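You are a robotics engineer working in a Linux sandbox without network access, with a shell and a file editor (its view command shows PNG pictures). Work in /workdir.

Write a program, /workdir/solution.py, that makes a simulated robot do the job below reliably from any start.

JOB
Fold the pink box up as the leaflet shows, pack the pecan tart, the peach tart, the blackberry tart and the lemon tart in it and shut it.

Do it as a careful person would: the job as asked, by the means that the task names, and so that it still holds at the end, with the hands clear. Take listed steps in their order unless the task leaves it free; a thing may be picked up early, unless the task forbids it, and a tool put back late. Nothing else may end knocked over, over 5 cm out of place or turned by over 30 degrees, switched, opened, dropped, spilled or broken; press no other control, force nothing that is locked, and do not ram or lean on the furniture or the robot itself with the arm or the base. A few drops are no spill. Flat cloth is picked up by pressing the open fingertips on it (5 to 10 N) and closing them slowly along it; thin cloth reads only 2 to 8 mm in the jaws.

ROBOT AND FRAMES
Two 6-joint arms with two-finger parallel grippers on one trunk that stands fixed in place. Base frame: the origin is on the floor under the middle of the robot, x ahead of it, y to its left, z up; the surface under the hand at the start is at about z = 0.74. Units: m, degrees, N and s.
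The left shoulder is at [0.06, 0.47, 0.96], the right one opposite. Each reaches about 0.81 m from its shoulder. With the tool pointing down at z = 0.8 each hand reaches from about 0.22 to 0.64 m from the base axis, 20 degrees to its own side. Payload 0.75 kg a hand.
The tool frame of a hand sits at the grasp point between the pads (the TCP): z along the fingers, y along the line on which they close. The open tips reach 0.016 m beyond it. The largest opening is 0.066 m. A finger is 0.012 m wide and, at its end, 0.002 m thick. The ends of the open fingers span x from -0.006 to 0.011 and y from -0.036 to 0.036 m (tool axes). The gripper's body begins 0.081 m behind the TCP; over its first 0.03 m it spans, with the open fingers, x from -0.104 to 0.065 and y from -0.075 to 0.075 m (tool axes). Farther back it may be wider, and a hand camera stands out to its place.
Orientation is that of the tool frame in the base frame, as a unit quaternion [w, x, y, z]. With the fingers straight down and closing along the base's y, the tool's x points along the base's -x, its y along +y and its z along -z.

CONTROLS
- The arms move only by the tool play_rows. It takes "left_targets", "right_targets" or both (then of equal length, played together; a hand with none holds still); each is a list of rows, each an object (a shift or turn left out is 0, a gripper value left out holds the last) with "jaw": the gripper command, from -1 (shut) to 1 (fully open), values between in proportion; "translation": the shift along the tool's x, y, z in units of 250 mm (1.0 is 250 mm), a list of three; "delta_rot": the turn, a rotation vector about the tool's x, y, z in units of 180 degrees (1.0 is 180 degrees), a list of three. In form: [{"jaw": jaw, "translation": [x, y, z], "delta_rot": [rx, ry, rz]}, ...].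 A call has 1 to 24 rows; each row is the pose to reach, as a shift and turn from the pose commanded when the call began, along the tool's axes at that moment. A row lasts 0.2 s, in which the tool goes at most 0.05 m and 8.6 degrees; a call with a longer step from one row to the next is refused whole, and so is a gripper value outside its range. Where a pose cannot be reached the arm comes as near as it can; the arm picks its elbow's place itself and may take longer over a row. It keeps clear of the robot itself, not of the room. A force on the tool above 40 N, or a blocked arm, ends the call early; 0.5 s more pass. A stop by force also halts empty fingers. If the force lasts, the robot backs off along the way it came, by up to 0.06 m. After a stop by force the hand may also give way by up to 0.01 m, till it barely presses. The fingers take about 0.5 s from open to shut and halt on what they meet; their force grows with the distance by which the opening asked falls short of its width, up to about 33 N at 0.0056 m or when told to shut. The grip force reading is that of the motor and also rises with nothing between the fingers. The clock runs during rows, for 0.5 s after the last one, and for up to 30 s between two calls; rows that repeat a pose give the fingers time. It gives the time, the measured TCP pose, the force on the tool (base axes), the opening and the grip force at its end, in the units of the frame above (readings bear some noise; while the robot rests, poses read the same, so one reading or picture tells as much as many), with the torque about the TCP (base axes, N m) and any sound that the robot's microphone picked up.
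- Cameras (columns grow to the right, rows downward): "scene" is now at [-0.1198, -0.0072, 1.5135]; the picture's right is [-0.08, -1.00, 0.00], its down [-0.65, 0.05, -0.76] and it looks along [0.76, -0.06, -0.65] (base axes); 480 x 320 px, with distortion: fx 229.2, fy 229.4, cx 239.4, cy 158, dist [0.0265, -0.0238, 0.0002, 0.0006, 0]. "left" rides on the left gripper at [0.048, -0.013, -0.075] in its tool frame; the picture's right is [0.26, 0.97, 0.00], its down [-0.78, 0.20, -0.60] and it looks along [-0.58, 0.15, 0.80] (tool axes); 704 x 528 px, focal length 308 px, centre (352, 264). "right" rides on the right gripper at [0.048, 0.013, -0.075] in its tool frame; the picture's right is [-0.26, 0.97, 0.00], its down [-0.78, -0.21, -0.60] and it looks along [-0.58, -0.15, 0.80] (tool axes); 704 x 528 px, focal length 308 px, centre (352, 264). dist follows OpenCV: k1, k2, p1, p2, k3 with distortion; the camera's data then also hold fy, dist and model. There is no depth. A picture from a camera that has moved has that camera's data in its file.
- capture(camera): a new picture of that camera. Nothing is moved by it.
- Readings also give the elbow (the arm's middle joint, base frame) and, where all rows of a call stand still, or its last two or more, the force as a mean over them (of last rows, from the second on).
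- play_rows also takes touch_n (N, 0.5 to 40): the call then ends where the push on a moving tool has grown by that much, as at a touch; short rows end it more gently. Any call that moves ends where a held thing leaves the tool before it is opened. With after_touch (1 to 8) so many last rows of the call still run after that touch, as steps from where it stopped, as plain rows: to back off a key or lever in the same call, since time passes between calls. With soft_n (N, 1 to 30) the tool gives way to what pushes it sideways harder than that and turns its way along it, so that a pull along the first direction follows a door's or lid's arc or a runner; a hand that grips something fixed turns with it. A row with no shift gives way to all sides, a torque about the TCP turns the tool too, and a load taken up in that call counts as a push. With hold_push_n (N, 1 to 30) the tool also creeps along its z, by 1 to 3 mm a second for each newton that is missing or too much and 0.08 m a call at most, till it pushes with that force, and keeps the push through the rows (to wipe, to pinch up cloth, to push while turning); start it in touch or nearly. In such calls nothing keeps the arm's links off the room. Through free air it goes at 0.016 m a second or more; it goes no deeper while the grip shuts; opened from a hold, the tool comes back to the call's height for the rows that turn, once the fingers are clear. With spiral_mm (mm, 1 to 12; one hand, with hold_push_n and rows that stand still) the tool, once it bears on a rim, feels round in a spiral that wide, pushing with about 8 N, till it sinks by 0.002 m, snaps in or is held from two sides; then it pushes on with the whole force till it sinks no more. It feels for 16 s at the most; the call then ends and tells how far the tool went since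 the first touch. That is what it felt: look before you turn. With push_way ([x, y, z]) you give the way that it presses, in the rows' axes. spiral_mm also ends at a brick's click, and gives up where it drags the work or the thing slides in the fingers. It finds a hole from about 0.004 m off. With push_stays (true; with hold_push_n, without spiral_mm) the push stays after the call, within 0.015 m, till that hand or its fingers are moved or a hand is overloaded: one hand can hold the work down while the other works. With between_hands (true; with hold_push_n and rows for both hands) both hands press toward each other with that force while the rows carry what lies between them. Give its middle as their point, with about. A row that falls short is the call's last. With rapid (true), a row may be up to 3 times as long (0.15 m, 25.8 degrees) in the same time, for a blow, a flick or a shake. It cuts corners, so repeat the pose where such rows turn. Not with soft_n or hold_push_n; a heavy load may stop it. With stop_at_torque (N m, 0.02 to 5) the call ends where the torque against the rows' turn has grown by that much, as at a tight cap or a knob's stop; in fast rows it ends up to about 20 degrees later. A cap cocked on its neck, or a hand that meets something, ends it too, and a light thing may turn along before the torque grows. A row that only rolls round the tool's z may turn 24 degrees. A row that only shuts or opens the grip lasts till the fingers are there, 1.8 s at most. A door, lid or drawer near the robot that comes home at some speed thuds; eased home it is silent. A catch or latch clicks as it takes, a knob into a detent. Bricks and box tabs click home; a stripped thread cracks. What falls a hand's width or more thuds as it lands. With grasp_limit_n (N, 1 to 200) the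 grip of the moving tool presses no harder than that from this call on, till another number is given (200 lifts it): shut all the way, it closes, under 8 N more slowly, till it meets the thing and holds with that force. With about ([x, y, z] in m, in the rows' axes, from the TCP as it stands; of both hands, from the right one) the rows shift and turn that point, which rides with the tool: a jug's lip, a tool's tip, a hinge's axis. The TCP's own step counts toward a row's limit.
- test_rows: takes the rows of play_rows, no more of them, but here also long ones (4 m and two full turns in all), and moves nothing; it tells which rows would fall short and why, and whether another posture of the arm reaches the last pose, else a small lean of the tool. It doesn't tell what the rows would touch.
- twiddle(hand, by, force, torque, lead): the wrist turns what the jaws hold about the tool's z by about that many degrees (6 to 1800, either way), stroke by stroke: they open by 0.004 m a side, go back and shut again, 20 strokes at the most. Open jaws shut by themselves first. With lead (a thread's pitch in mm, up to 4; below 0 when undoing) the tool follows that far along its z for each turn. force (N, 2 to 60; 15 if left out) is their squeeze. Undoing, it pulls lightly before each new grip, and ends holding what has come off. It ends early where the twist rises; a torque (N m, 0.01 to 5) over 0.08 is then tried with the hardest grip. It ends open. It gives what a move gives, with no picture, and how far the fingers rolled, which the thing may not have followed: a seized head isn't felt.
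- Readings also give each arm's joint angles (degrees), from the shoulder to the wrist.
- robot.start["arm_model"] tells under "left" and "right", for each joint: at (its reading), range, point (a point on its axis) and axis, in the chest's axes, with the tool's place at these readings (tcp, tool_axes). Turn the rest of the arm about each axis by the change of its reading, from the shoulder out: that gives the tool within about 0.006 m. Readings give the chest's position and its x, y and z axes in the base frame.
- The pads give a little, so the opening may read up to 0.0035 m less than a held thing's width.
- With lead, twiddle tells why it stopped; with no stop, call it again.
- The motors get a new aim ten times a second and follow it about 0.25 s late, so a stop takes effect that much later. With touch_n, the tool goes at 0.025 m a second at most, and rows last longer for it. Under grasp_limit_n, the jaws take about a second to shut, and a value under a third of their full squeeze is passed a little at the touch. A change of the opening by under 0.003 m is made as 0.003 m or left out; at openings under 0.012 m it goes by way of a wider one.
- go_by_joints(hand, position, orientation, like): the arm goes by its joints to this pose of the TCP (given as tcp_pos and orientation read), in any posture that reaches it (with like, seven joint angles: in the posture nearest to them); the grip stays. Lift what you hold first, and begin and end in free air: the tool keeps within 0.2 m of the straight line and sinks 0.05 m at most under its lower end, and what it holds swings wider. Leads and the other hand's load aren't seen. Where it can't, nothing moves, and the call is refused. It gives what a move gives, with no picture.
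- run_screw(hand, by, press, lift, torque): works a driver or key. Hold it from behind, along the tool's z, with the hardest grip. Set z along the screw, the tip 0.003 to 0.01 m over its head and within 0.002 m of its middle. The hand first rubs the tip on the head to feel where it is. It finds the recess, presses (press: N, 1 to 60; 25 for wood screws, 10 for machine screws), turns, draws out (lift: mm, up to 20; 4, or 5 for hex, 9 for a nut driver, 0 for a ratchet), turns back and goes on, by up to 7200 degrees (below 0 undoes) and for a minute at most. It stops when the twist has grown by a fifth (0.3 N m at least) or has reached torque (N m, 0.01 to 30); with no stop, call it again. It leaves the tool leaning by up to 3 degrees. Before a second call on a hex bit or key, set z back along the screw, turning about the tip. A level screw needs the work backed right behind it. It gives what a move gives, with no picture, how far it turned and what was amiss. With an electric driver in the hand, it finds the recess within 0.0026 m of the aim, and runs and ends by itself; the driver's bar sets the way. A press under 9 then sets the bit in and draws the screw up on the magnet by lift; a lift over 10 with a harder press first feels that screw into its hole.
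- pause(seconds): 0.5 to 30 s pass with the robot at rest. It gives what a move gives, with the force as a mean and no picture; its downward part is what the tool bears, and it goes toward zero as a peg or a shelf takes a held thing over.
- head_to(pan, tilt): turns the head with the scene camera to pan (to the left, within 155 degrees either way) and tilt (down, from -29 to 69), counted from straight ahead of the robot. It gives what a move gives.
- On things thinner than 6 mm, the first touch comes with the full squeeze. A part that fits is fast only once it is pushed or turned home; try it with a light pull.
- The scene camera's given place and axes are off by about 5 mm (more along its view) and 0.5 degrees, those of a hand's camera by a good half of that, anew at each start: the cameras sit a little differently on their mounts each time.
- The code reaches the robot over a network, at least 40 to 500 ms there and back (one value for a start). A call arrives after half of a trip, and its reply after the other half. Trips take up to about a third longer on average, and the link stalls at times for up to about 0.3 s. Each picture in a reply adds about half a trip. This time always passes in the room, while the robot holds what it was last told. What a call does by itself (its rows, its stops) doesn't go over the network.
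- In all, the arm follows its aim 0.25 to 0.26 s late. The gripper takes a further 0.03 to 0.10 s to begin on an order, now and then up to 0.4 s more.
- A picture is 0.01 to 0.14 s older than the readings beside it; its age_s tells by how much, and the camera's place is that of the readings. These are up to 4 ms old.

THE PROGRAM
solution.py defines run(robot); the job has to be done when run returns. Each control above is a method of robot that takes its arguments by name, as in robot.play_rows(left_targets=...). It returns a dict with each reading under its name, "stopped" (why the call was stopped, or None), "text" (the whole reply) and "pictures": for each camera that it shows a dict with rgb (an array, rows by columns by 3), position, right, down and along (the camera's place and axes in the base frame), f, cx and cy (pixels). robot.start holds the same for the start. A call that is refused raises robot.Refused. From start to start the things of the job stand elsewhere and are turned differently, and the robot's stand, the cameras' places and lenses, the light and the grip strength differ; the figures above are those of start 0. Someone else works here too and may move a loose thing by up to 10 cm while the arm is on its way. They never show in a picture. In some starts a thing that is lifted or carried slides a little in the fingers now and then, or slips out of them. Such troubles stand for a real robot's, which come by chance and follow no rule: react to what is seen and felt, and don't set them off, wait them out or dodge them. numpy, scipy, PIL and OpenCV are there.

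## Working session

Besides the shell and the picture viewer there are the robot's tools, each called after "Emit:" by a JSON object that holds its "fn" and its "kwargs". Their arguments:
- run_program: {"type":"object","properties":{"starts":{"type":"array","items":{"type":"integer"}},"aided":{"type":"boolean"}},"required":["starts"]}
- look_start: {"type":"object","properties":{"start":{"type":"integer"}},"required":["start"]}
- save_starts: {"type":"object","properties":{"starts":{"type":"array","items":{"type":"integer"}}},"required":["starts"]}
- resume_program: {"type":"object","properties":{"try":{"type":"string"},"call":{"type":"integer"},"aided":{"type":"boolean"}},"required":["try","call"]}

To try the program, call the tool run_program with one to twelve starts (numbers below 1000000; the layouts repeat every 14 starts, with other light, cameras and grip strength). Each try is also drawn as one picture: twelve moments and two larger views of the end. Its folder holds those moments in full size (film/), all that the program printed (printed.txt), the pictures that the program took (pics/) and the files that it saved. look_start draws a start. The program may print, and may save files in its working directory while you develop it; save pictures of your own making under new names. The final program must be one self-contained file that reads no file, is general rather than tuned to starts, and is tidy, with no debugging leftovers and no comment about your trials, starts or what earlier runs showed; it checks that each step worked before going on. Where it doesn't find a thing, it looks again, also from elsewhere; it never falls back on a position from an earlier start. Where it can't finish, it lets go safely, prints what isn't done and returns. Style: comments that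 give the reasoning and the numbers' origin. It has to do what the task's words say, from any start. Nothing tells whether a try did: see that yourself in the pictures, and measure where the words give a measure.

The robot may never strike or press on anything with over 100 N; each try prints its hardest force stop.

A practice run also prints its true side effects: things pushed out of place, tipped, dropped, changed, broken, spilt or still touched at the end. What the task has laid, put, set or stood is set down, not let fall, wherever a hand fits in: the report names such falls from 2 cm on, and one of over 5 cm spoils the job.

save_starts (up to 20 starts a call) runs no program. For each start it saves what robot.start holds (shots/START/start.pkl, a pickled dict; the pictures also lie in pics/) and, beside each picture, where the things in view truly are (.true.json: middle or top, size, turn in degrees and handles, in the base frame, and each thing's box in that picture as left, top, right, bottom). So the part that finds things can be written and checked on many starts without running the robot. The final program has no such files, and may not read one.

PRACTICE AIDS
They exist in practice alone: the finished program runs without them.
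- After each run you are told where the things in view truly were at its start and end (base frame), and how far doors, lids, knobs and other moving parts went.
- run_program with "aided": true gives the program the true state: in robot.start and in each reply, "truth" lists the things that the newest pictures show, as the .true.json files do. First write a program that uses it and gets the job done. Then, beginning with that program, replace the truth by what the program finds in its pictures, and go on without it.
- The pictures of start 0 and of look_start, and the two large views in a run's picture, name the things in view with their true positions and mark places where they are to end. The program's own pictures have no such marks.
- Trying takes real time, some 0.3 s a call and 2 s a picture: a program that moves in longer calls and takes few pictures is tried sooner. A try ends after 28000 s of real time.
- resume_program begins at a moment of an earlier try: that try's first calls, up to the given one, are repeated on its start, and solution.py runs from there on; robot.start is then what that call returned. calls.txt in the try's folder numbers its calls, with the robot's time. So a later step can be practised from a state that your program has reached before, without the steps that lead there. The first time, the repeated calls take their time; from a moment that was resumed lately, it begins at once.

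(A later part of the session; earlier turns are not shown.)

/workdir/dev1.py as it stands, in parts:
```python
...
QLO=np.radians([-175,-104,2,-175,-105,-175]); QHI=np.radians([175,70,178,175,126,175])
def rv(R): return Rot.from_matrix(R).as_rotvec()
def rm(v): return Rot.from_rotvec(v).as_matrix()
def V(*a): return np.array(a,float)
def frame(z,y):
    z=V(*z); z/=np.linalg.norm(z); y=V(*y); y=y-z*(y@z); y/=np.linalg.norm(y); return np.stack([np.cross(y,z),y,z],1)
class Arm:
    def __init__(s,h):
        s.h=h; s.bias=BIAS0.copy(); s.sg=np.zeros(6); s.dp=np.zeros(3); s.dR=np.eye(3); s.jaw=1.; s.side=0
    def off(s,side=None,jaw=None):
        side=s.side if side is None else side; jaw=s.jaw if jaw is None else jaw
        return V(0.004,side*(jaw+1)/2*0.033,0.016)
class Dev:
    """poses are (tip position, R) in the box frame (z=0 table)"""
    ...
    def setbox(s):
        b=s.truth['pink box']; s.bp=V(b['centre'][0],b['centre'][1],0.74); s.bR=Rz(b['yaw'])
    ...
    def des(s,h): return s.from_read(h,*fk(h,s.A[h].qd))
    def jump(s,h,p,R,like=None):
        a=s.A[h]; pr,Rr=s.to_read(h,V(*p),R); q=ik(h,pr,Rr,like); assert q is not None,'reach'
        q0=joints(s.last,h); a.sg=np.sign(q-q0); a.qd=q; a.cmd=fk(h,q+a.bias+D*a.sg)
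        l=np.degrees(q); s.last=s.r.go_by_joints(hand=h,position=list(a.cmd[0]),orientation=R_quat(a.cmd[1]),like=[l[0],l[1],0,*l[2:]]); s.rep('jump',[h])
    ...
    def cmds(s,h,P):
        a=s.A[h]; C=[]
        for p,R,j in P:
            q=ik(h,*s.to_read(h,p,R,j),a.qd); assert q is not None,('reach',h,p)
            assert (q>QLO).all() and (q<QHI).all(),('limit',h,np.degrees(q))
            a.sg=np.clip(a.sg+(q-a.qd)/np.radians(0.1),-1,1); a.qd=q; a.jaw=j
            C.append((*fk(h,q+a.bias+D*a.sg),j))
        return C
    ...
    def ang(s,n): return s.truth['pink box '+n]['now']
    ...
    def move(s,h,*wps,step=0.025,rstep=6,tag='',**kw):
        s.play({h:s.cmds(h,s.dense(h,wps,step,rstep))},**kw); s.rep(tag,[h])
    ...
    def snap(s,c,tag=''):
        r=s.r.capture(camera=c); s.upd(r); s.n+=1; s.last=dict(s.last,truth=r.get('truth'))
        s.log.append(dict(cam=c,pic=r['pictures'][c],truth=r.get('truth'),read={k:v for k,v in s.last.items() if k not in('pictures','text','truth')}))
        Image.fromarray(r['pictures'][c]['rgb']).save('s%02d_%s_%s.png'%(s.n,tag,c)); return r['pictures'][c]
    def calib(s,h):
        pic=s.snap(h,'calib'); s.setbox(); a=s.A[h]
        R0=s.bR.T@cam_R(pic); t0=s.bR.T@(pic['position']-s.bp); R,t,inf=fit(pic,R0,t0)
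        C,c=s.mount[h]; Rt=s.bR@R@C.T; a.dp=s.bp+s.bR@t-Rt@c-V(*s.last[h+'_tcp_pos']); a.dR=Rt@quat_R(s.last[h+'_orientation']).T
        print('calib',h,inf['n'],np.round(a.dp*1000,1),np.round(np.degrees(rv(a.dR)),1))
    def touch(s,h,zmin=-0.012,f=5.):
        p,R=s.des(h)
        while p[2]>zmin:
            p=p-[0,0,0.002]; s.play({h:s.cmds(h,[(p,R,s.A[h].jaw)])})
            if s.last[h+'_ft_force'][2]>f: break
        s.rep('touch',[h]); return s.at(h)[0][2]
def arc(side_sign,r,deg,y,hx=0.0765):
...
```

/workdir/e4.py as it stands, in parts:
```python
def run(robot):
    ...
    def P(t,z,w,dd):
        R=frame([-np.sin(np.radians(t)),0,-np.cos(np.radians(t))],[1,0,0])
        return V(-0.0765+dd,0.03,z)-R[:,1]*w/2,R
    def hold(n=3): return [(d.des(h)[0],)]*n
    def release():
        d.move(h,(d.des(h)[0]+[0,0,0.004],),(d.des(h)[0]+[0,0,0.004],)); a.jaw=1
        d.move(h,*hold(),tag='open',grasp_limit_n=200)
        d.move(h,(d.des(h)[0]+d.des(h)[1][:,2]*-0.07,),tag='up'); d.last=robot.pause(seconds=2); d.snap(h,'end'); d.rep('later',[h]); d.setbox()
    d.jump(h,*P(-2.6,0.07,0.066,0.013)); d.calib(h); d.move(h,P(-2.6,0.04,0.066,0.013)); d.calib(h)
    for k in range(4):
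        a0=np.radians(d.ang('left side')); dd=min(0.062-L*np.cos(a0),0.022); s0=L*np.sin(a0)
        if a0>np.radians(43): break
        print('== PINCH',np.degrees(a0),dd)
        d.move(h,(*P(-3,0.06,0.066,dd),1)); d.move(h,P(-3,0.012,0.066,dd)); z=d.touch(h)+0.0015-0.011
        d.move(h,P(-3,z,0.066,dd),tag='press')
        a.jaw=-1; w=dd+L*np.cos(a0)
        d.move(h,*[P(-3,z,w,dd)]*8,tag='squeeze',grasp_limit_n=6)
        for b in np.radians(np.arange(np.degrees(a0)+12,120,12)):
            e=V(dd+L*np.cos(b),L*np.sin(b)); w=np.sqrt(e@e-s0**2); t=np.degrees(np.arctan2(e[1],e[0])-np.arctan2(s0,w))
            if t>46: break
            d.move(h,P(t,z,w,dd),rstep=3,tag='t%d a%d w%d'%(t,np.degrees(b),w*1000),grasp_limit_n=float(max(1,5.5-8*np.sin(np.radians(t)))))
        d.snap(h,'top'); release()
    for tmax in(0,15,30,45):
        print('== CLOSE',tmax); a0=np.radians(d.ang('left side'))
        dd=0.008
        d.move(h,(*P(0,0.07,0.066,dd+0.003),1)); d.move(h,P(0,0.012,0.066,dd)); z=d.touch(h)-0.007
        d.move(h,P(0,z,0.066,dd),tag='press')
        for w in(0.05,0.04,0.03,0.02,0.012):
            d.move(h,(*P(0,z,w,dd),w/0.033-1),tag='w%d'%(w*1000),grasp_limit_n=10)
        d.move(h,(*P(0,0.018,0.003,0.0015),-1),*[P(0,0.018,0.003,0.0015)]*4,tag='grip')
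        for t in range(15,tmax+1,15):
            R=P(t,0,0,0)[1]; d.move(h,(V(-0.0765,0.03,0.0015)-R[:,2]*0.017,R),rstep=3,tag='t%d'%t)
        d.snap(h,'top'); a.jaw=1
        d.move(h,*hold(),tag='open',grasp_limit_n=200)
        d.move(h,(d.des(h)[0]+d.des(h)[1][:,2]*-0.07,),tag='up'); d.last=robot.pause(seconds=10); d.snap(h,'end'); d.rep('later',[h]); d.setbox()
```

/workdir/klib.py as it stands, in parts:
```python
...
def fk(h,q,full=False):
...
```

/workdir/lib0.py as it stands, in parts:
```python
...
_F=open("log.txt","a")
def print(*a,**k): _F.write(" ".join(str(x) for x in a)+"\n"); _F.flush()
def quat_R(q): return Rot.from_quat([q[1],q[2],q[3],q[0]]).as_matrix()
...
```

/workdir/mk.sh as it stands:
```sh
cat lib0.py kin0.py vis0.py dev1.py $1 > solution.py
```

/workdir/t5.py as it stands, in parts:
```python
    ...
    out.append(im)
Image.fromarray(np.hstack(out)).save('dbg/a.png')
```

Emit:
{"fn": "run_program", "kwargs": {"starts": [3], "aided": true}}

```text
start 3: the program crashed; ended at 249 s after 212 calls; force stops 0; side effects: none; picture: runs/016_start3/film.png
truly, at the start (base frame, m): pink box middle [0.469, 0.258, 0.741], turned 24.0 degrees; pecan tart middle [0.511, -0.235, 0.755], turned -88.0 degrees; pink box inside top [0.468, 0.26, 0.743], turned 24.0 degrees; peach tart middle [0.514, -0.317, 0.755], turned -51.0 degrees; blackberry tart middle [0.601, -0.231, 0.755], turned -14.0 degrees; lemon tart middle [0.604, -0.313, 0.755], turned 23.0 degrees; small baking sheet middle [0.558, -0.274, 0.744], turned -88.0 degrees; pink box left front ear middle [0.419, 0.119, 0.741], turned to -0.0 degrees (shut 90.0, open 0.0); pink box left side middle [0.375, 0.217, 0.741], turned to -0.0 degrees (shut 90.0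, open 0.0); pink box front wall middle [0.512, 0.16, 0.741], turned to -0.0 degrees (shut 90.0, open 0.0); pink box wall top middle [0.524, 0.134, 0.741], turned to -0.0 degrees (shut 90.0, open 0.0); pink box left back ear middle [0.333, 0.315, 0.741], turned to 0.0 degrees (shut 90.0, open 0.0); pink box inner wall middle [0.535, 0.108, 0.741], turned to 0.0 degrees (shut 90.0, open 0.0)
truly, at the end (base frame, m): pink box middle [0.469, 0.258, 0.741], turned 24.0 degrees; pecan tart middle [0.511, -0.235, 0.755], turned -88.0 degrees; pink box inside top [0.468, 0.26, 0.743], turned 24.0 degrees; peach tart middle [0.514, -0.317, 0.755], turned -51.0 degrees; blackberry tart middle [0.601, -0.231, 0.755], turned -14.0 degrees; lemon tart middle [0.604, -0.313, 0.755], turned 23.0 degrees; pink box left side middle [0.375, 0.217, 0.741], turned to -0.0 degrees (shut 90.0, open 0.0); pink box left front ear middle [0.419, 0.119, 0.741], turned to -0.0 degrees (shut 90.0, open 0.0); pink box left back ear middle [0.333, 0.315, 0.741], turned to 0.0 degrees (shut 90.0, open 0.0); pink box front wall middle [0.512, 0.16, 0.741], turned to -0.0 degrees (shut 90.0, open 0.0); pink box wall top middle [0.524, 0.134, 0.741], turned to -0.0 degrees (shut 90.0, open 0.0); pink box inner wall middle [0.535, 0.108, 0.741], turned to 0.0 degrees (shut 90.0, open 0.0); small baking sheet middle [0.558, -0.274, 0.744], turned -88.0 degrees; pink box back wall middle [0.426, 0.356, 0.741], turned to -0.0 degrees (shut 90.0, open 0.0); pink box left lid wing middle [0.3, 0.416, 0.741], turned to 0.0 degrees (shut 90.0, open 0.0); pink box right side middle [0.563, 0.299, 0.741], turned to -0.0 degrees (shut 90.0, open 0.0)
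truly, parts that move: pink box left front ear turns from 90 (shut) to 0 (open) degrees: -0 at the start, -0 to -0 on the way, -0 at the end; pink box left side turns from 90 (shut) to 0 (open) degrees: -0 at the start, -0 to -0 on the way, -0 at the end; pink box front wall turns from 90 (shut) to 0 (open) degrees: -0 at the start, -0 to -0 on the way, -0 at the end; pink box wall top turns from 90 (shut) to 0 (open) degrees: -0 at the start, -0 to -0 on the way, -0 at the end; pink box left back ear turns from 90 (shut) to 0 (open) degrees: 0 at the start, 0 to 0 on the way, 0 at the end; pink box inner wall turns from 90 (shut) to 0 (open) degrees: 0 at the start, 0 to 0 on the way, 0 at the end; pink box right front ear turns from 90 (shut) to 0 (open) degrees: -0 at the start, -0 to -0 on the way, -0 at the end; pink box back wall turns from 90 (shut) to 0 (open) degrees: -0 at the start, -0 to -0 on the way, -0 at the end
Traceback (most recent call last):
  File "solution.py", line 274, in run
    while d.last[h+'_ft_force'][2]<17: p=p-[0,0,0.0015]; d.move(h,(p,),(p,))
                                                         ~~~~~~^^^^^^^^^^^^^
  File "solution.py", line 240, in move
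    s.play({h:s.cmds(h,s.dense(h,wps,step,rstep))},**kw); s.rep(tag,[h])
              ~~~~~~^^^^^^^^^^^^^^^^^^^^^^^^^^^^^
  File "solution.py", line 216, in cmds
    assert (q>QLO).all() and (q<QHI).all(),('limit',h,np.degrees(q))
           ^^^^^^^^^^^^^^^^^^^^^^^^^^^^^^^
AssertionError: ('limit', 'left', array([ 68.0876,  70.1348,  94.5915, -75.9189,  22.8593,  51.0139]))
```

```bash
cd /workdir && cut -c1-75 runs/016*/log.txt | head -36; cat > t6.py <<'EOF'
exec(open('klib.py').read().replace('def print','def _p'))
import sys,glob
D=[json.loads(l) for l in open('runs/016_start3/id.txt')]
E=[];T=[];U=[]
for h,qm,qc,F,M in D:
    J=fk(h,np.array(qm),True)[2]; E.append(np.array(qc)-qm); T.append(-J[:3].T@F); U.append(-J[3:].T@M)
E,T,U=map(np.array,(E,T,U))
for j in range(6):
    A=np.c_[T[:,j],U[:,j],np.ones(len(E))]; c=np.linalg.lstsq(A,E[:,j],rcond=None)[0]
    print(j,'kF %.1f kT %.1f'%(1/c[0],1/c[1]),'bias %.2f'%np.degrees(c[2]),'res %.3f deg'%np.degrees((A@c-E[:,j]).std()),'of %.2f'%np.degrees(E[:,j].std()),'range',np.round([T[:,j].min(),T[:,j].max()],2))
import matplotlib; matplotlib.use('Agg'); import matplotlib.pyplot as plt
f,ax=plt.subplots(2,3,figsize=(13,7))
for j in range(6): ax.flat[j].scatter(T[:,j]+U[:,j],np.degrees(E[:,j]),c=np.arange(len(E)),s=12,cmap='jet')
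plt.savefig('dbg/a.png',dpi=80)
EOF
python3 t6.py
```

```text
jump   L want [300   0  80] err 2.3 0.9 -1.2 F 1 -1 3 w65.9  box469,258,741
touch  L want [300   0   2] err 2.1 1.0 -0.7 F -0 2 7 w0.0  box469,258,741 
press  L want [300   0  -5] err 2.2 0.8 6.7 F -8 14 19 w0.0  box469,258,741
v      L want [307   4  -5] err -4.8 -2.9 6.7 F -6 8 22 w0.0  box469,258,74
v      L want [314   7  -5] err -12.0 -6.4 6.7 F -10 12 20 w0.0  box469,258
v      L want [321  11  -5] err -19.0 -10.1 6.7 F -14 15 20 w0.0  box469,25
v      L want [307   4  -5] err -4.8 -2.9 6.7 F -6 10 14 w0.0  box469,258,7
v      L want [293  -4  -5] err 9.5 4.3 6.7 F -4 10 15 w0.0  box469,258,741
v      L want [286  -7  -5] err 16.5 7.7 6.7 F -0 9 16 w0.0  box469,258,741
v      L want [279 -11  -5] err 23.7 11.4 6.8 F -0 13 17 w0.0  box469,258,7
v      L want [300   0  -5] err 2.3 0.6 6.7 F -1 5 13 w0.0  box469,258,741 
v      L want [301  -3  -5] err 1.0 3.2 6.7 F -8 18 19 w0.0  box469,258,741
v      L want [303  -5  -5] err -0.4 5.7 6.6 F -11 24 24 w0.0  box469,258,7
v      L want [300   0  -5] err 2.4 0.3 6.8 F 2 0 7 w0.0  box469,258,741 y2
v      L want [299   3  -5] err 4.2 -4.9 7.0 F 6 -10 -0 w0.0  box469,258,74
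v      L want [297   5  -5] err 4.8 -5.6 7.1 F 5 -10 -0 w0.0  box469,258,74
v      L want [300   0  -5] err 1.7 0.4 6.8 F -5 10 16 w0.0  box469,258,741
jump   L want [450 -50  80] err 1.0 2.9 -3.8 F -6 8 3 w0.0  box469,258,741 
touch  L want [450 -50   4] err 0.6 0.4 0.0 F -5 9 7 w0.0  box469,258,741 y
press  L want [450 -50  -5] err 1.6 -1.0 8.8 F -13 17 18 w0.0  box469,258,7
v      L want [456 -45  -5] err -4.6 -6.0 8.8 F -10 11 16 w0.0  box469,258,
v      L want [463 -40  -5] err -10.1 -11.5 9.2 F -3 0 10 w0.0  box469,258,
v      L want [469 -36  -5] err -16.3 -16.5 9.1 F -5 1 10 w0.0  box469,258,
v      L want [456 -45  -5] err -3.5 -6.8 9.2 F -5 4 6 w0.0  box469,258,741
v      L want [444 -55  -5] err 9.3 2.5 9.1 F -7 13 14 w0.0  box469,258,741
v      L want [437 -60  -5] err 15.7 7.6 8.9 F -6 13 13 w0.0  box469,258,74
v      L want [431 -64  -5] err 22.1 12.3 8.9 F -4 14 14 w0.0  box469,258,7
v      L want [450 -50  -5] err 3.0 -2.1 9.0 F 3 -5 5 w0.0  box469,258,741 
v      L want [452 -52  -5] err 1.3 0.2 8.8 F -12 17 15 w0.0  box469,258,74
v      L want [454 -55  -5] err 1.2 -0.1 9.0 F -12 19 17 w0.0  box469,258,7
v      L want [450 -50  -5] err 4.0 -4.3 9.4 F 8 -13 0 w0.0  box469,258,741
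v      L want [448 -48  -5] err 4.3 -5.1 9.5 F 8 -13 0 w0.0  box469,258,741
v      L want [446 -45  -5] err 4.7 -5.2 9.2 F 8 -12 -0 w0.0  box469,258,74
v      L want [450 -50  -5] err 1.1 -0.2 8.7 F -14 18 17 w0.0  box469,258,7
jump   L want [290 120  80] err 1.3 -0.4 2.7 F 3 -7 -3 w0.0  box469,258,741
touch  L want [290 120 -14] err 0.2 0.5 35.8 F 1 0 2 w0.0  box469,258,741 y
0 kF 93.5 kT -274.1 bias 0.03 res 0.199 deg of 0.40 range [-2.65  3.13]
1 kF -31.3 kT 1.6 bias 19.96 res 10.719 deg of 13.51 range [-1.98  9.73]
2 kF 96.0 kT -2.7 bias -7.11 res 4.898 deg of 5.69 range [-3.1   4.97]
3 kF 2.4 kT -1.0 bias -16.07 res 12.283 deg of 12.80 range [-0.69  0.84]
4 kF 634.7 kT -2.3 bias -8.70 res 3.628 deg of 4.87 range [-4.45  2.68]
5 kF 30337957076254100.0 kT 5.6 bias 17.32 res 14.513 deg of 14.52 range [-0.  0.]Traceback (most recent call last):
  File "/workdir/t6.py", line 11, in <module>
    import matplotlib; matplotlib.use('Agg'); import matplotlib.pyplot as plt
    ^^^^^^^^^^^^^^^^^
ModuleNotFoundError: No module named 'matplotlib'
```

```bash
cd /workdir
cat > t6.py <<'EOF'
exec(open('klib.py').read().replace('def print','def _p'))
import sys,glob,cv2
D=[json.loads(l) for l in open('runs/016_start3/id.txt')]
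D=[d for d in D if fk('left',np.array(d[1]))[0][1]<0.06]
E=[];T=[];U=[]
for h,qm,qc,F,M in D:
    J=fk(h,np.array(qm),True)[2]; E.append(np.array(qc)-qm); T.append(-J[:3].T@F); U.append(-J[3:].T@M)
E,T,U=map(np.array,(E,T,U))
im=np.full((600,1200,3),255,'u1')
for j in range(6):
    A=np.c_[T[:,j],U[:,j],np.ones(len(E))]; c=np.linalg.lstsq(A,E[:,j],rcond=None)[0]
    print(j,'kF %.1f kT %.1f'%(1/c[0],1/c[1]),'bias %.2f'%np.degrees(c[2]),'res %.3f deg'%np.degrees((A@c-E[:,j]).std()),'of %.2f'%np.degrees(E[:,j].std()),'range',np.round([T[:,j].min(),T[:,j].max()],2))
    x=T[:,j]+U[:,j]; y=np.degrees(E[:,j]); X=(j%3*400+20+360*(x-x.min())/np.ptp(x)).astype(int); Y=(j//3*300+280-260*(y-y.min())/np.ptp(y)).astype(int)
    for i in range(len(x)): cv2.circle(im,(X[i],Y[i]),3,(255,0,0) if i<len(x)/2 else (0,0,255),-1)
    cv2.putText(im,'tau %.1f..%.1f e %.1f..%.1f'%(x.min(),x.max(),y.min(),y.max()),(j%3*400+20,j//3*300+15),0,0.5,(0,0,0))
cv2.imwrite('dbg/a.png',im)
EOF
python3 t6.py
```

```text
0 kF 87.0 kT -27.5 bias 0.02 res 0.284 deg of 0.76 range [-2.65  3.13]
1 kF 254.9 kT 206.0 bias -0.98 res 0.482 deg of 0.75 range [-1.98  9.73]
2 kF 389.3 kT 1109.8 bias -0.44 res 0.230 deg of 0.36 range [-3.1   4.97]
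3 kF 216.8 kT 26.7 bias 0.04 res 0.194 deg of 0.24 range [-0.69  0.84]
4 kF 405.3 kT 31.4 bias 0.04 res 0.263 deg of 0.49 range [-4.45  2.68]
5 kF 130267633608139760.0 kT 50.0 bias 0.06 res 0.360 deg of 0.36 range [-0.  0.]
```

View /workdir/dbg/a.png

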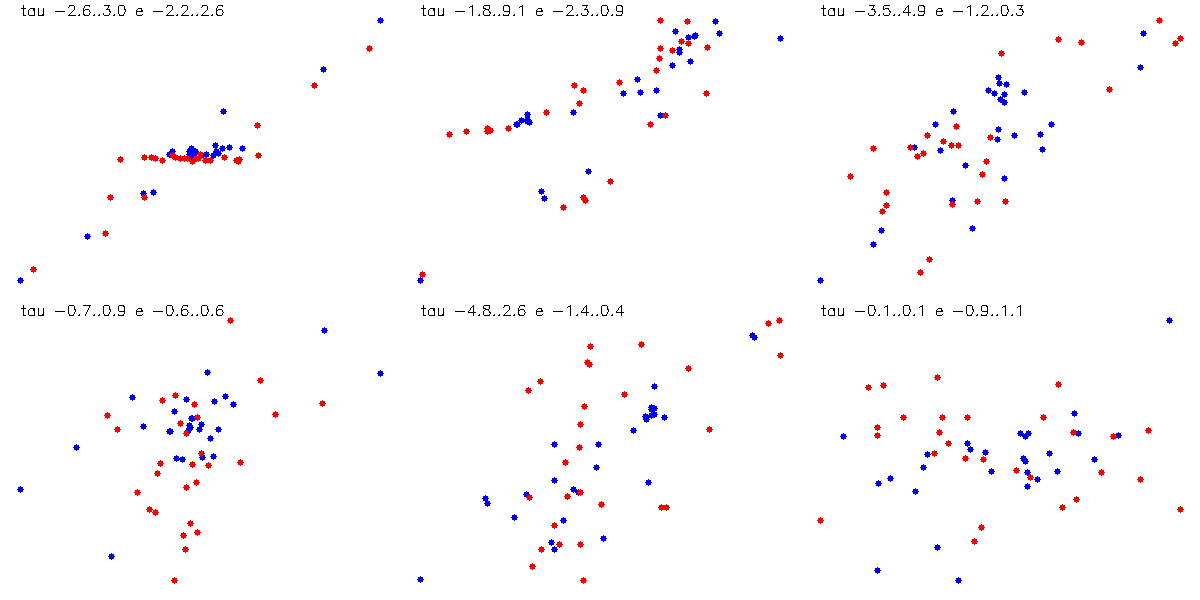

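```bash
cd /workdir
python3 - <<'EOF'
s=open('dev1.py').read()
s=s.replace("s.jaw=1.; s.side=0","s.jaw=1.; s.side=0; s.F=np.zeros(3); s.Fto=np.zeros(3)")
s=s.replace("""        a=s.A[h]; C=[]
        for p,R,j in P:""","""        a=s.A[h]; C=[]; F0=a.F.copy()
        for k,(p,R,j) in enumerate(P):
            a.F=F0+(a.Fto-F0)*(k+1)/len(P)""")
s=s.replace("""            C.append((*fk(h,q+a.bias+D*a.sg),j))""","""            _,Rq,J,_,_=fk(h,q,True); Fw=s.bR@a.F; tau=J.T@np.r_[Fw,np.cross(Rq@a.off(),Fw)]
            C.append((*fk(h,q+a.bias+D*a.sg+tau/KJ),j))""")
s=s.replace("def rv(R)","KJ=np.array([66,280,280,20,60,20.])\ndef rv(R)")
s=s.replace("""    def touch(s""","""    def push(s,h,F,n=3,**kw):
        s.A[h].Fto=V(*F); s.move(h,*[(s.des(h)[0],)]*n,**kw)
    def touch(s""")
open('dev1.py','w').write(s)
s=open('e4.py').read()
s=s.replace("z=d.touch(h)+0.0015-0.011\n        d.move(h,P(-3,z,0.066,dd),tag='press')","z=d.touch(h)+0.0015\n        d.move(h,P(-3,z-0.0005,0.066,dd)); d.push(h,[0,0,-15],tag='press')")
s=s.replace("z=d.touch(h)-0.007\n        d.move(h,P(0,z,0.066,dd),tag='press')","z=d.touch(h)\n        d.push(h,[0,0,-10],tag='press')")
s=s.replace("        d.move(h,(*P(0,0.018,0.003,0.0015),-1)","        a.Fto=V(0,0,0); d.move(h,(*P(0,0.018,0.003,0.0015),-1)")
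s=s.replace("d.move(h,(d.des(h)[0]+[0,0,0.004],),(d.des(h)[0]+[0,0,0.004],)); a.jaw=1","d.push(h,[0,0,-3]); a.jaw=1")
s=s.replace("""        d.move(h,*hold(),tag='open',grasp_limit_n=200)
        d.move(h,(d.des(h)[0]+d.des(h)[1][:,2]*-0.07,),tag='up'); d.last=robot.pause(seconds=2)""","""        d.push(h,[0,0,0],grasp_limit_n=200)
        d.move(h,(d.des(h)[0]+d.des(h)[1][:,2]*-0.07,)); d.last=robot.pause(seconds=2)""")
s=s.replace("    for tmax in(0,15,30,45):","    for tmax in(0,15,30,45):\n        if d.ang('left side')<35: return")
s=s.replace("for k in range(4):","for k in range(3):")
s=s.replace("for w in(0.05,0.04,0.03,0.02,0.012):","for w in(0.04,0.025,0.012):")
open('e4.py','w').write(s)
EOF
sh mk.sh e4.py
```

```text
(no output)
```

Emit:
{"fn": "run_program", "kwargs": {"starts": [3], "aided": true}}

```text
start 3: the program ran to its end; ended at 86 s after 64 calls; force stops 0; side effects: none; picture: runs/017_start3/film.png
truly, at the start (base frame, m): pink box middle [0.469, 0.258, 0.741], turned 24.0 degrees; pecan tart middle [0.511, -0.235, 0.755], turned -88.0 degrees; pink box inside top [0.468, 0.26, 0.743], turned 24.0 degrees; peach tart middle [0.514, -0.317, 0.755], turned -51.0 degrees; blackberry tart middle [0.601, -0.231, 0.755], turned -14.0 degrees; lemon tart middle [0.604, -0.313, 0.755], turned 23.0 degrees; small baking sheet middle [0.558, -0.274, 0.744], turned -88.0 degrees; pink box left front ear middle [0.419, 0.119, 0.741], turned to -0.0 degrees (shut 90.0, open 0.0); pink box left side middle [0.375, 0.217, 0.741], turned to -0.0 degrees (shut 90.0, open 0.0); pink box front wall middle [0.512, 0.16, 0.741], turned to -0.0 degrees (shut 90.0, open 0.0); pink box wall top middle [0.524, 0.134, 0.741], turned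 to -0.0 degrees (shut 90.0, open 0.0); pink box left back ear middle [0.333, 0.315, 0.741], turned to 0.0 degrees (shut 90.0, open 0.0); pink box inner wall middle [0.535, 0.108, 0.741], turned to 0.0 degrees (shut 90.0, open 0.0)
truly, at the end (base frame, m): pink box middle [0.468, 0.254, 0.741], turned 22.0 degrees; pecan tart middle [0.511, -0.235, 0.755], turned -88.0 degrees; pink box inside top [0.467, 0.256, 0.743], turned 22.0 degrees; peach tart middle [0.514, -0.317, 0.755], turned -51.0 degrees; blackberry tart middle [0.601, -0.231, 0.755], turned -14.0 degrees; lemon tart middle [0.604, -0.313, 0.755], turned 23.0 degrees; pink box left side middle [0.373, 0.216, 0.742], turned to 0.5 degrees (shut 90.0, open 0.0); pink box back wall middle [0.428, 0.354, 0.742], turned to 0.0 degrees (shut 90.0, open 0.0); pink box left back ear middle [0.333, 0.316, 0.742], turned to 0.6 degrees (shut 90.0, open 0.0); pink box right side middle [0.562, 0.292, 0.742], turned to 0.1 degrees (shut 90.0, open 0.0); pink box front wall middle [0.507, 0.154, 0.742], turned to 0.3 degrees (shut 90.0, open 0.0); pink box left front ear middle [0.412, 0.117, 0.742], turned to 0.4 degrees (shut 90.0, open 0.0); pink box right back ear middle [0.523, 0.391, 0.742], turned to 0.2 degrees (shut 90.0, open 0.0); pink box wall top middle [0.518, 0.128, 0.742], turned to -0.1 degrees (shut 90.0, open 0.0); pink box lid middle [0.39, 0.449, 0.742], turned to -0.0 degrees (shut 90.0, open 0.0); pink box right front ear middle [0.602, 0.192, 0.742], turned to 0.3 degrees (shut 90.0, open 0.0)
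truly, parts that move: pink box left front ear turns from 90 (shut) to 0 (open) degrees: -0 at the start, -0 to 0.4 on the way, 0.4 at the end; pink box left side turns from 90 (shut) to 0 (open) degrees: -0 at the start, -0 to 13.9 on the way, 0.5 at the end; pink box front wall turns from 90 (shut) to 0 (open) degrees: -0 at the start, -0 to 0.4 on the way, 0.3 at the end; pink box wall top turns from 90 (shut) to 0 (open) degrees: -0 at the start, -0.1 to -0 on the way, -0.1 at the end; pink box left back ear turns from 90 (shut) to 0 (open) degrees: 0 at the start, 0 to 0.6 on the way, 0.6 at the end; pink box inner wall turns from 90 (shut) to 0 (open) degrees: 0 at the start, 0 to 0 on the way, -0 at the end; pink box back wall turns from 90 (shut) to 0 (open) degrees: -0 at the start, -0 to 0.1 on the way, 0 at the end; pink box left lid wing turns from 90 (shut) to 0 (open) degrees: 0 at the start, 0 to 0 on the way, 0 at the end
```

```bash
cd /workdir && cut -c1-120 runs/017*/log.txt | head -70
```

```text
jump   L want [-96  30  69] err 1.3 -2.1 2.0 F 6 -5 -3 w65.9  box469,258,741 y24
calib left 189 [0.3 1.  0.3] [0.4 0.8 2.3]
calib left 173 [ 0.7  1.5 -0.7] [0.4 0.8 2.3]
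== PINCH -0.0 0.011000000000000003
touch  L want [-98  30   0] err 2.4 -1.1 1.3 F -2 2 8 w65.9  box469,258,741 y24
press  L want [-98  30   1] err 2.0 -0.5 0.5 F 4 -3 15 w65.7  box469,258,741 y24
squeeze L want [-96  30   1] err -3.7 -0.6 -0.6 F -5 1 12 w54.3  box469,258,741 y24
t9 a12 w61 L want [-96  30   8] err -3.1 -0.1 -2.1 F -6 3 17 w53.9 LS=13 box469,258,741 y24
t19 a24 w61 L want [-94  30  13] err 2.5 1.4 -6.1 F 0 0 8 w34.3  box465,257,741 y23
t29 a36 w60 L want [-92  30  18] err 2.3 8.5 -12.9 F -4 3 2 w9.1  box458,257,741 y22
t40 a48 w58 L want [-88  30  22] err 3.6 10.2 -15.1 F -6 2 4 w0.0  box458,257,741 y22
later  L want [-43  30  76] err 0.3 0.3 -0.0 F 1 -0 -3 w65.7  box467,257,742 y23
== PINCH 0.3 0.01100069909538124
touch  L want [-98  30   0] err 1.5 -1.3 1.2 F 0 0 8 w65.7  box467,257,742 y23
press  L want [-98  30   1] err 1.3 -1.1 0.5 F 5 -4 14 w65.2  box467,257,742 y23
squeeze L want [-96  30   1] err -3.9 -0.9 -0.8 F -5 3 15 w55.6  box466,257,741 y23
t9 a12 w61 L want [-96  30   8] err -2.9 -0.5 -1.8 F -8 3 19 w55.2 LS=14 box466,257,741 y23
t19 a24 w61 L want [-94  30  13] err 1.3 0.8 -4.9 F -3 0 10 w42.6  box465,256,741 y22
t29 a36 w60 L want [-92  30  18] err 1.9 6.6 -11.5 F -4 3 3 w16.9  box457,257,741 y22
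t40 a48 w58 L want [-88  30  22] err 3.6 9.9 -15.1 F -7 3 3 w0.0  box457,257,742 y22
later  L want [-43  30  76] err 0.4 0.6 -0.4 F 2 -0 -4 w65.9  box467,256,741 y22
== PINCH 0.4 0.011001242834024871
touch  L want [-98  30   0] err 0.7 -0.1 1.3 F -3 3 10 w65.9  box467,256,741 y22
press  L want [-98  30   1] err 0.5 0.9 0.4 F 1 -0 11 w65.7  box467,256,741 y22
squeeze L want [-96  30   1] err -3.4 0.6 -0.8 F -5 3 14 w56.1  box466,256,741 y22
t9 a12 w61 L want [-96  30   8] err -2.5 0.9 -1.9 F -9 4 20 w55.9 LS=13 box466,256,741 y22
t19 a24 w61 L want [-94  30  13] err 2.9 1.7 -5.3 F -4 2 11 w39.5  box464,255,741 y22
t29 a36 w60 L want [-92  30  18] err 2.3 7.3 -12.1 F -6 2 3 w14.6  box457,255,741 y21
t40 a48 w58 L want [-88  30  22] err 3.7 9.2 -15.2 F -7 2 3 w0.0  box457,255,741 y21
later  L want [-43  30  76] err 1.5 0.8 -0.3 F 1 -1 -4 w65.9  box468,254,741 y22
```

```bash
cd /workdir && cat > e7.py <<'EOF'
def run(robot):
    d=Dev(robot)
    h='left'; a=d.A[h]; a.side=0; L=0.051
    def P(t,z,w,dd):
        R=frame([-np.sin(np.radians(t)),0,-np.cos(np.radians(t))],[1,0,0])
        return V(-0.0765+dd,0.03,z)-R[:,1]*w/2,R
    def st(): return '%.1f/w%.1f/g%.1f'%(d.ang('left side'),d.last[h+'_width']*1000,d.last[h+'_grip_force'])
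    d.jump(h,*P(-2.6,0.07,0.066,0.013)); d.calib(h); d.move(h,P(-2.6,0.04,0.066,0.013)); d.calib(h)
    for t0,lim,F in((-3,7,18),(-3,10,18),(-3,14,22),(-2.3,7,18),(-2.3,10,18),(-3,5,18),(-3,4,18),(-1.5,10,18)):
        dd=0.0125
        d.move(h,(*P(t0,0.03,0.066,dd),1)); d.move(h,P(t0,0.010,0.066,dd)); z=d.touch(h)+0.0015
        d.move(h,P(t0,z-0.0005,0.066,dd)); d.push(h,[0,0,-F]); a.jaw=-1
        d.move(h,*[P(t0,z,0.063,dd)]*3,grasp_limit_n=lim); o=[st()]
        for t in(3,8):
            d.move(h,P(t,z,0.060,dd),rstep=3); o.append(st())
        d.move(h,*[P(t,z,0.060,dd)]*15); o.append('wait '+st())
        d.move(h,P(14,z,0.060,dd),rstep=3); o.append(st())
        d.move(h,*[P(14,z,0.060,dd)]*15); o.append('wait '+st())
        print('TRY',t0,lim,F,*o)
        a.jaw=1; d.push(h,[0,0,0],grasp_limit_n=200)
        d.move(h,(d.des(h)[0]+d.des(h)[1][:,2]*-0.03,)); d.snap(h,'end'); d.setbox(); print('   rest',d.ang('left side'))
EOF
sed -i "s/        s.rep('touch',\[h\]); return/        return/" dev1.py; sh mk.sh e7.py
```

```text
(no output)
```

Emit:
{"fn": "run_program", "kwargs": {"starts": [3], "aided": true}}

```text
start 3: the program ran to its end; ended at 74 s after 51 calls; force stops 1, the hardest at 40 N; side effects: tart box is still touched; picture: runs/018_start3/film.png
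truly, at the start (base frame, m): pink box middle [0.469, 0.258, 0.741], turned 24.0 degrees; pecan tart middle [0.511, -0.235, 0.755], turned -88.0 degrees; pink box inside top [0.468, 0.26, 0.743], turned 24.0 degrees; peach tart middle [0.514, -0.317, 0.755], turned -51.0 degrees; blackberry tart middle [0.601, -0.231, 0.755], turned -14.0 degrees; lemon tart middle [0.604, -0.313, 0.755], turned 23.0 degrees; small baking sheet middle [0.558, -0.274, 0.744], turned -88.0 degrees; pink box left front ear middle [0.419, 0.119, 0.741], turned to -0.0 degrees (shut 90.0, open 0.0); pink box left side middle [0.375, 0.217, 0.741], turned to -0.0 degrees (shut 90.0, open 0.0); pink box front wall middle [0.512, 0.16, 0.741], turned to -0.0 degrees (shut 90.0, open 0.0); pink box wall top middle [0.524, 0.134, 0.741], turned to -0.0 degrees (shut 90.0, open 0.0); pink box left back ear middle [0.333, 0.315, 0.741], turned to 0.0 degrees (shut 90.0, open 0.0); pink box inner wall middle [0.535, 0.108, 0.741], turned to 0.0 degrees (shut 90.0, open 0.0)
truly, at the end (base frame, m): pink box middle [0.482, 0.259, 0.741], turned 23.0 degrees; pecan tart middle [0.511, -0.235, 0.755], turned -88.0 degrees; peach tart middle [0.514, -0.317, 0.755], turned -51.0 degrees; blackberry tart middle [0.601, -0.231, 0.755], turned -14.0 degrees; lemon tart middle [0.604, -0.313, 0.755], turned 23.0 degrees; pink box left side middle [0.388, 0.22, 0.746], turned to 9.7 degrees (shut 90.0, open 0.0); pink box left back ear middle [0.347, 0.318, 0.746], turned to 0.6 degrees (shut 90.0, open 0.0); pink box back wall middle [0.441, 0.358, 0.742], turned to 0.2 degrees (shut 90.0, open 0.0); pink box left front ear middle [0.43, 0.121, 0.746], turned to 0.1 degrees (shut 90.0, open 0.0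); pink box front wall middle [0.524, 0.16, 0.742], turned to 0.5 degrees (shut 90.0, open 0.0); pink box left lid wing middle [0.315, 0.419, 0.742], turned to 0.1 degrees (shut 90.0, open 0.0); pink box wall top middle [0.535, 0.134, 0.742], turned to -0.0 degrees (shut 90.0, open 0.0); pink box right side middle [0.576, 0.299, 0.742], turned to 0.1 degrees (shut 90.0, open 0.0); pink box lid middle [0.401, 0.452, 0.742], turned to -0.2 degrees (shut 90.0, open 0.0); pink box inner wall middle [0.546, 0.107, 0.742], turned to -0.0 degrees (shut 90.0, open 0.0); pink box right back ear middle [0.535, 0.397, 0.742], turned to 0.3 degrees (shut 90.0, open 0.0)
truly, parts that move: pink box left front ear turns from 90 (shut) to 0 (open) degrees: -0 at the start, -0 to 0.1 on the way, 0.1 at the end; pink box left side turns from 90 (shut) to 0 (open) degrees: -0 at the start, -0 to 26.2 on the way, 9.7 at the end; pink box front wall turns from 90 (shut) to 0 (open) degrees: -0 at the start, -0 to 0.5 on the way, 0.5 at the end; pink box wall top turns from 90 (shut) to 0 (open) degrees: -0 at the start, -0 to -0 on the way, -0 at the end; pink box left back ear turns from 90 (shut) to 0 (open) degrees: 0 at the start, 0 to 0.6 on the way, 0.6 at the end; pink box inner wall turns from 90 (shut) to 0 (open) degrees: 0 at the start, 0 to 0 on the way, -0 at the end; pink box back wall turns from 90 (shut) to 0 (open) degrees: -0 at the start, -0 to 0.4 on the way, 0.2 at the end; pink box left lid wing turns from 90 (shut) to 0 (open) degrees: 0 at the start, 0 to 0.1 on the way, 0.1 at the end
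```

```bash
cd /workdir && cut -c1-160 runs/018*/log.txt | head -40
```

```text
jump   L want [-96  30  69] err 1.3 -2.3 2.5 F 6 -5 -3 w65.9  box469,258,741 y24
calib left 188 [0.4 1.4 0.1] [0.5 0.7 2.4]
calib left 174 [ 0.5  1.6 -0.4] [0.6 0.8 2.4]
TRY -3 7 18 0.0/w56.6/g5.5 6.6/w56.4/g5.3 12.1/w56.1/g4.4 wait 12.2/w56.1/g4.7 18.7/w55.7/g7.6 wait 18.7/w55.7/g8.1
   rest 5.0
TRY -3 10 18 5.1/w50.1/g7.1 11.0/w49.8/g8.2 16.1/w49.6/g8.2 wait 16.2/w49.6/g8.4 21.7/w49.4/g7.5 wait 21.9/w49.3/g8.6
   rest 7.1
TRY -3 14 22 7.1/w57.3/g9.3 13.7/w55.9/g13.7 19.4/w55.4/g13.0 wait 19.5/w55.4/g13.1 25.9/w54.9/g14.8 wait 26.2/w54.7/g15.0
   STOP stopped in row 3 (left hand): the force on the tool passed its limit at 40 N (the readings are from after the stop); the commanded pose is now the measu
```

```bash
cd /workdir
python3 - <<'EOF'
s=open('e4.py').read()
s=s.replace("float(max(1,5.5-8*np.sin(np.radians(t))))","float(max(4,8.5-6*np.sin(np.radians(t))))").replace("grasp_limit_n=6)","grasp_limit_n=8)")
s=s.replace("*[P(-3,z,w,dd)]*8","*[P(-3,z,w,dd)]*4").replace("[0,0,-15]","[0,0,-17]")
s=s.replace("d.push(h,[0,0,-3]); a.jaw=1","d.push(h,[0,0,-1]); a.jaw=1")
open('e4.py','w').write(s)
EOF
sh mk.sh e4.py
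```

```text
(no output)
```

Emit:
{"fn": "run_program", "kwargs": {"starts": [3], "aided": true}}

```text
start 3: the program ran to its end; ended at 221 s after 142 calls; force stops 0; side effects: none; picture: runs/019_start3/film.png
truly, at the start (base frame, m): pink box middle [0.469, 0.258, 0.741], turned 24.0 degrees; pecan tart middle [0.511, -0.235, 0.755], turned -88.0 degrees; pink box inside top [0.468, 0.26, 0.743], turned 24.0 degrees; peach tart middle [0.514, -0.317, 0.755], turned -51.0 degrees; blackberry tart middle [0.601, -0.231, 0.755], turned -14.0 degrees; lemon tart middle [0.604, -0.313, 0.755], turned 23.0 degrees; small baking sheet middle [0.558, -0.274, 0.744], turned -88.0 degrees; pink box left front ear middle [0.419, 0.119, 0.741], turned to -0.0 degrees (shut 90.0, open 0.0); pink box left side middle [0.375, 0.217, 0.741], turned to -0.0 degrees (shut 90.0, open 0.0); pink box front wall middle [0.512, 0.16, 0.741], turned to -0.0 degrees (shut 90.0, open 0.0); pink box wall top middle [0.524, 0.134, 0.741], turned to -0.0 degrees (shut 90.0, open 0.0); pink box left back ear middle [0.333, 0.315, 0.741], turned to 0.0 degrees (shut 90.0, open 0.0); pink box inner wall middle [0.535, 0.108, 0.741], turned to 0.0 degrees (shut 90.0, open 0.0)
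truly, at the end (base frame, m): pink box middle [0.537, 0.268, 0.742], turned 18.0 degrees; pecan tart middle [0.511, -0.235, 0.755], turned -88.0 degrees; pink box inside top [0.536, 0.27, 0.743], turned 18.0 degrees; peach tart middle [0.514, -0.317, 0.755], turned -51.0 degrees; blackberry tart middle [0.601, -0.231, 0.755], turned -14.0 degrees; lemon tart middle [0.604, -0.313, 0.755], turned 23.0 degrees; pink box left side middle [0.457, 0.242, 0.766], turned to 72.4 degrees (shut 90.0, open 0.0); pink box left back ear middle [0.423, 0.343, 0.766], turned to 0.0 degrees (shut 90.0, open 0.0); pink box back wall middle [0.503, 0.37, 0.742], turned to 0.1 degrees (shut 90.0, open 0.0); pink box left front ear middle [0.491, 0.14, 0.766], turned to -0.0 degrees (shut 90.0, open 0.0); pink box front wall middle [0.571, 0.166, 0.742], turned to 0.4 degrees (shut 90.0, open 0.0); pink box right side middle [0.634, 0.3, 0.742], turned to -0.0 degrees (shut 90.0, open 0.0); pink box right back ear middle [0.6, 0.402, 0.742], turned to 0.3 degrees (shut 90.0, open 0.0); pink box wall top middle [0.58, 0.139, 0.742], turned to 0.1 degrees (shut 90.0, open 0.0); pink box lid middle [0.471, 0.467, 0.742], turned to -0.1 degrees (shut 90.0, open 0.0); pink box inner wall middle [0.589, 0.112, 0.742], turned to 0.1 degrees (shut 90.0, open 0.0)
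truly, parts that move: pink box left front ear turns from 90 (shut) to 0 (open) degrees: -0 at the start, -0 to -0 on the way, -0 at the end; pink box left side turns from 90 (shut) to 0 (open) degrees: -0 at the start, -0 to 130 on the way, 72.4 at the end; pink box front wall turns from 90 (shut) to 0 (open) degrees: -0 at the start, -0 to 0.5 on the way, 0.4 at the end; pink box wall top turns from 90 (shut) to 0 (open) degrees: -0 at the start, -0 to 0.1 on the way, 0.1 at the end; pink box left back ear turns from 90 (shut) to 0 (open) degrees: 0 at the start, 0 to 0 on the way, 0 at the end; pink box inner wall turns from 90 (shut) to 0 (open) degrees: 0 at the start, 0 to 0.1 on the way, 0.1 at the end; pink box back wall turns from 90 (shut) to 0 (open) degrees: -0 at the start, -0.9 to 0.6 on the way, 0.1 at the end; pink box left lid wing turns from 90 (shut) to 0 (open) degrees: 0 at the start, 0 to 0.2 on the way, 0.2 at the end
```

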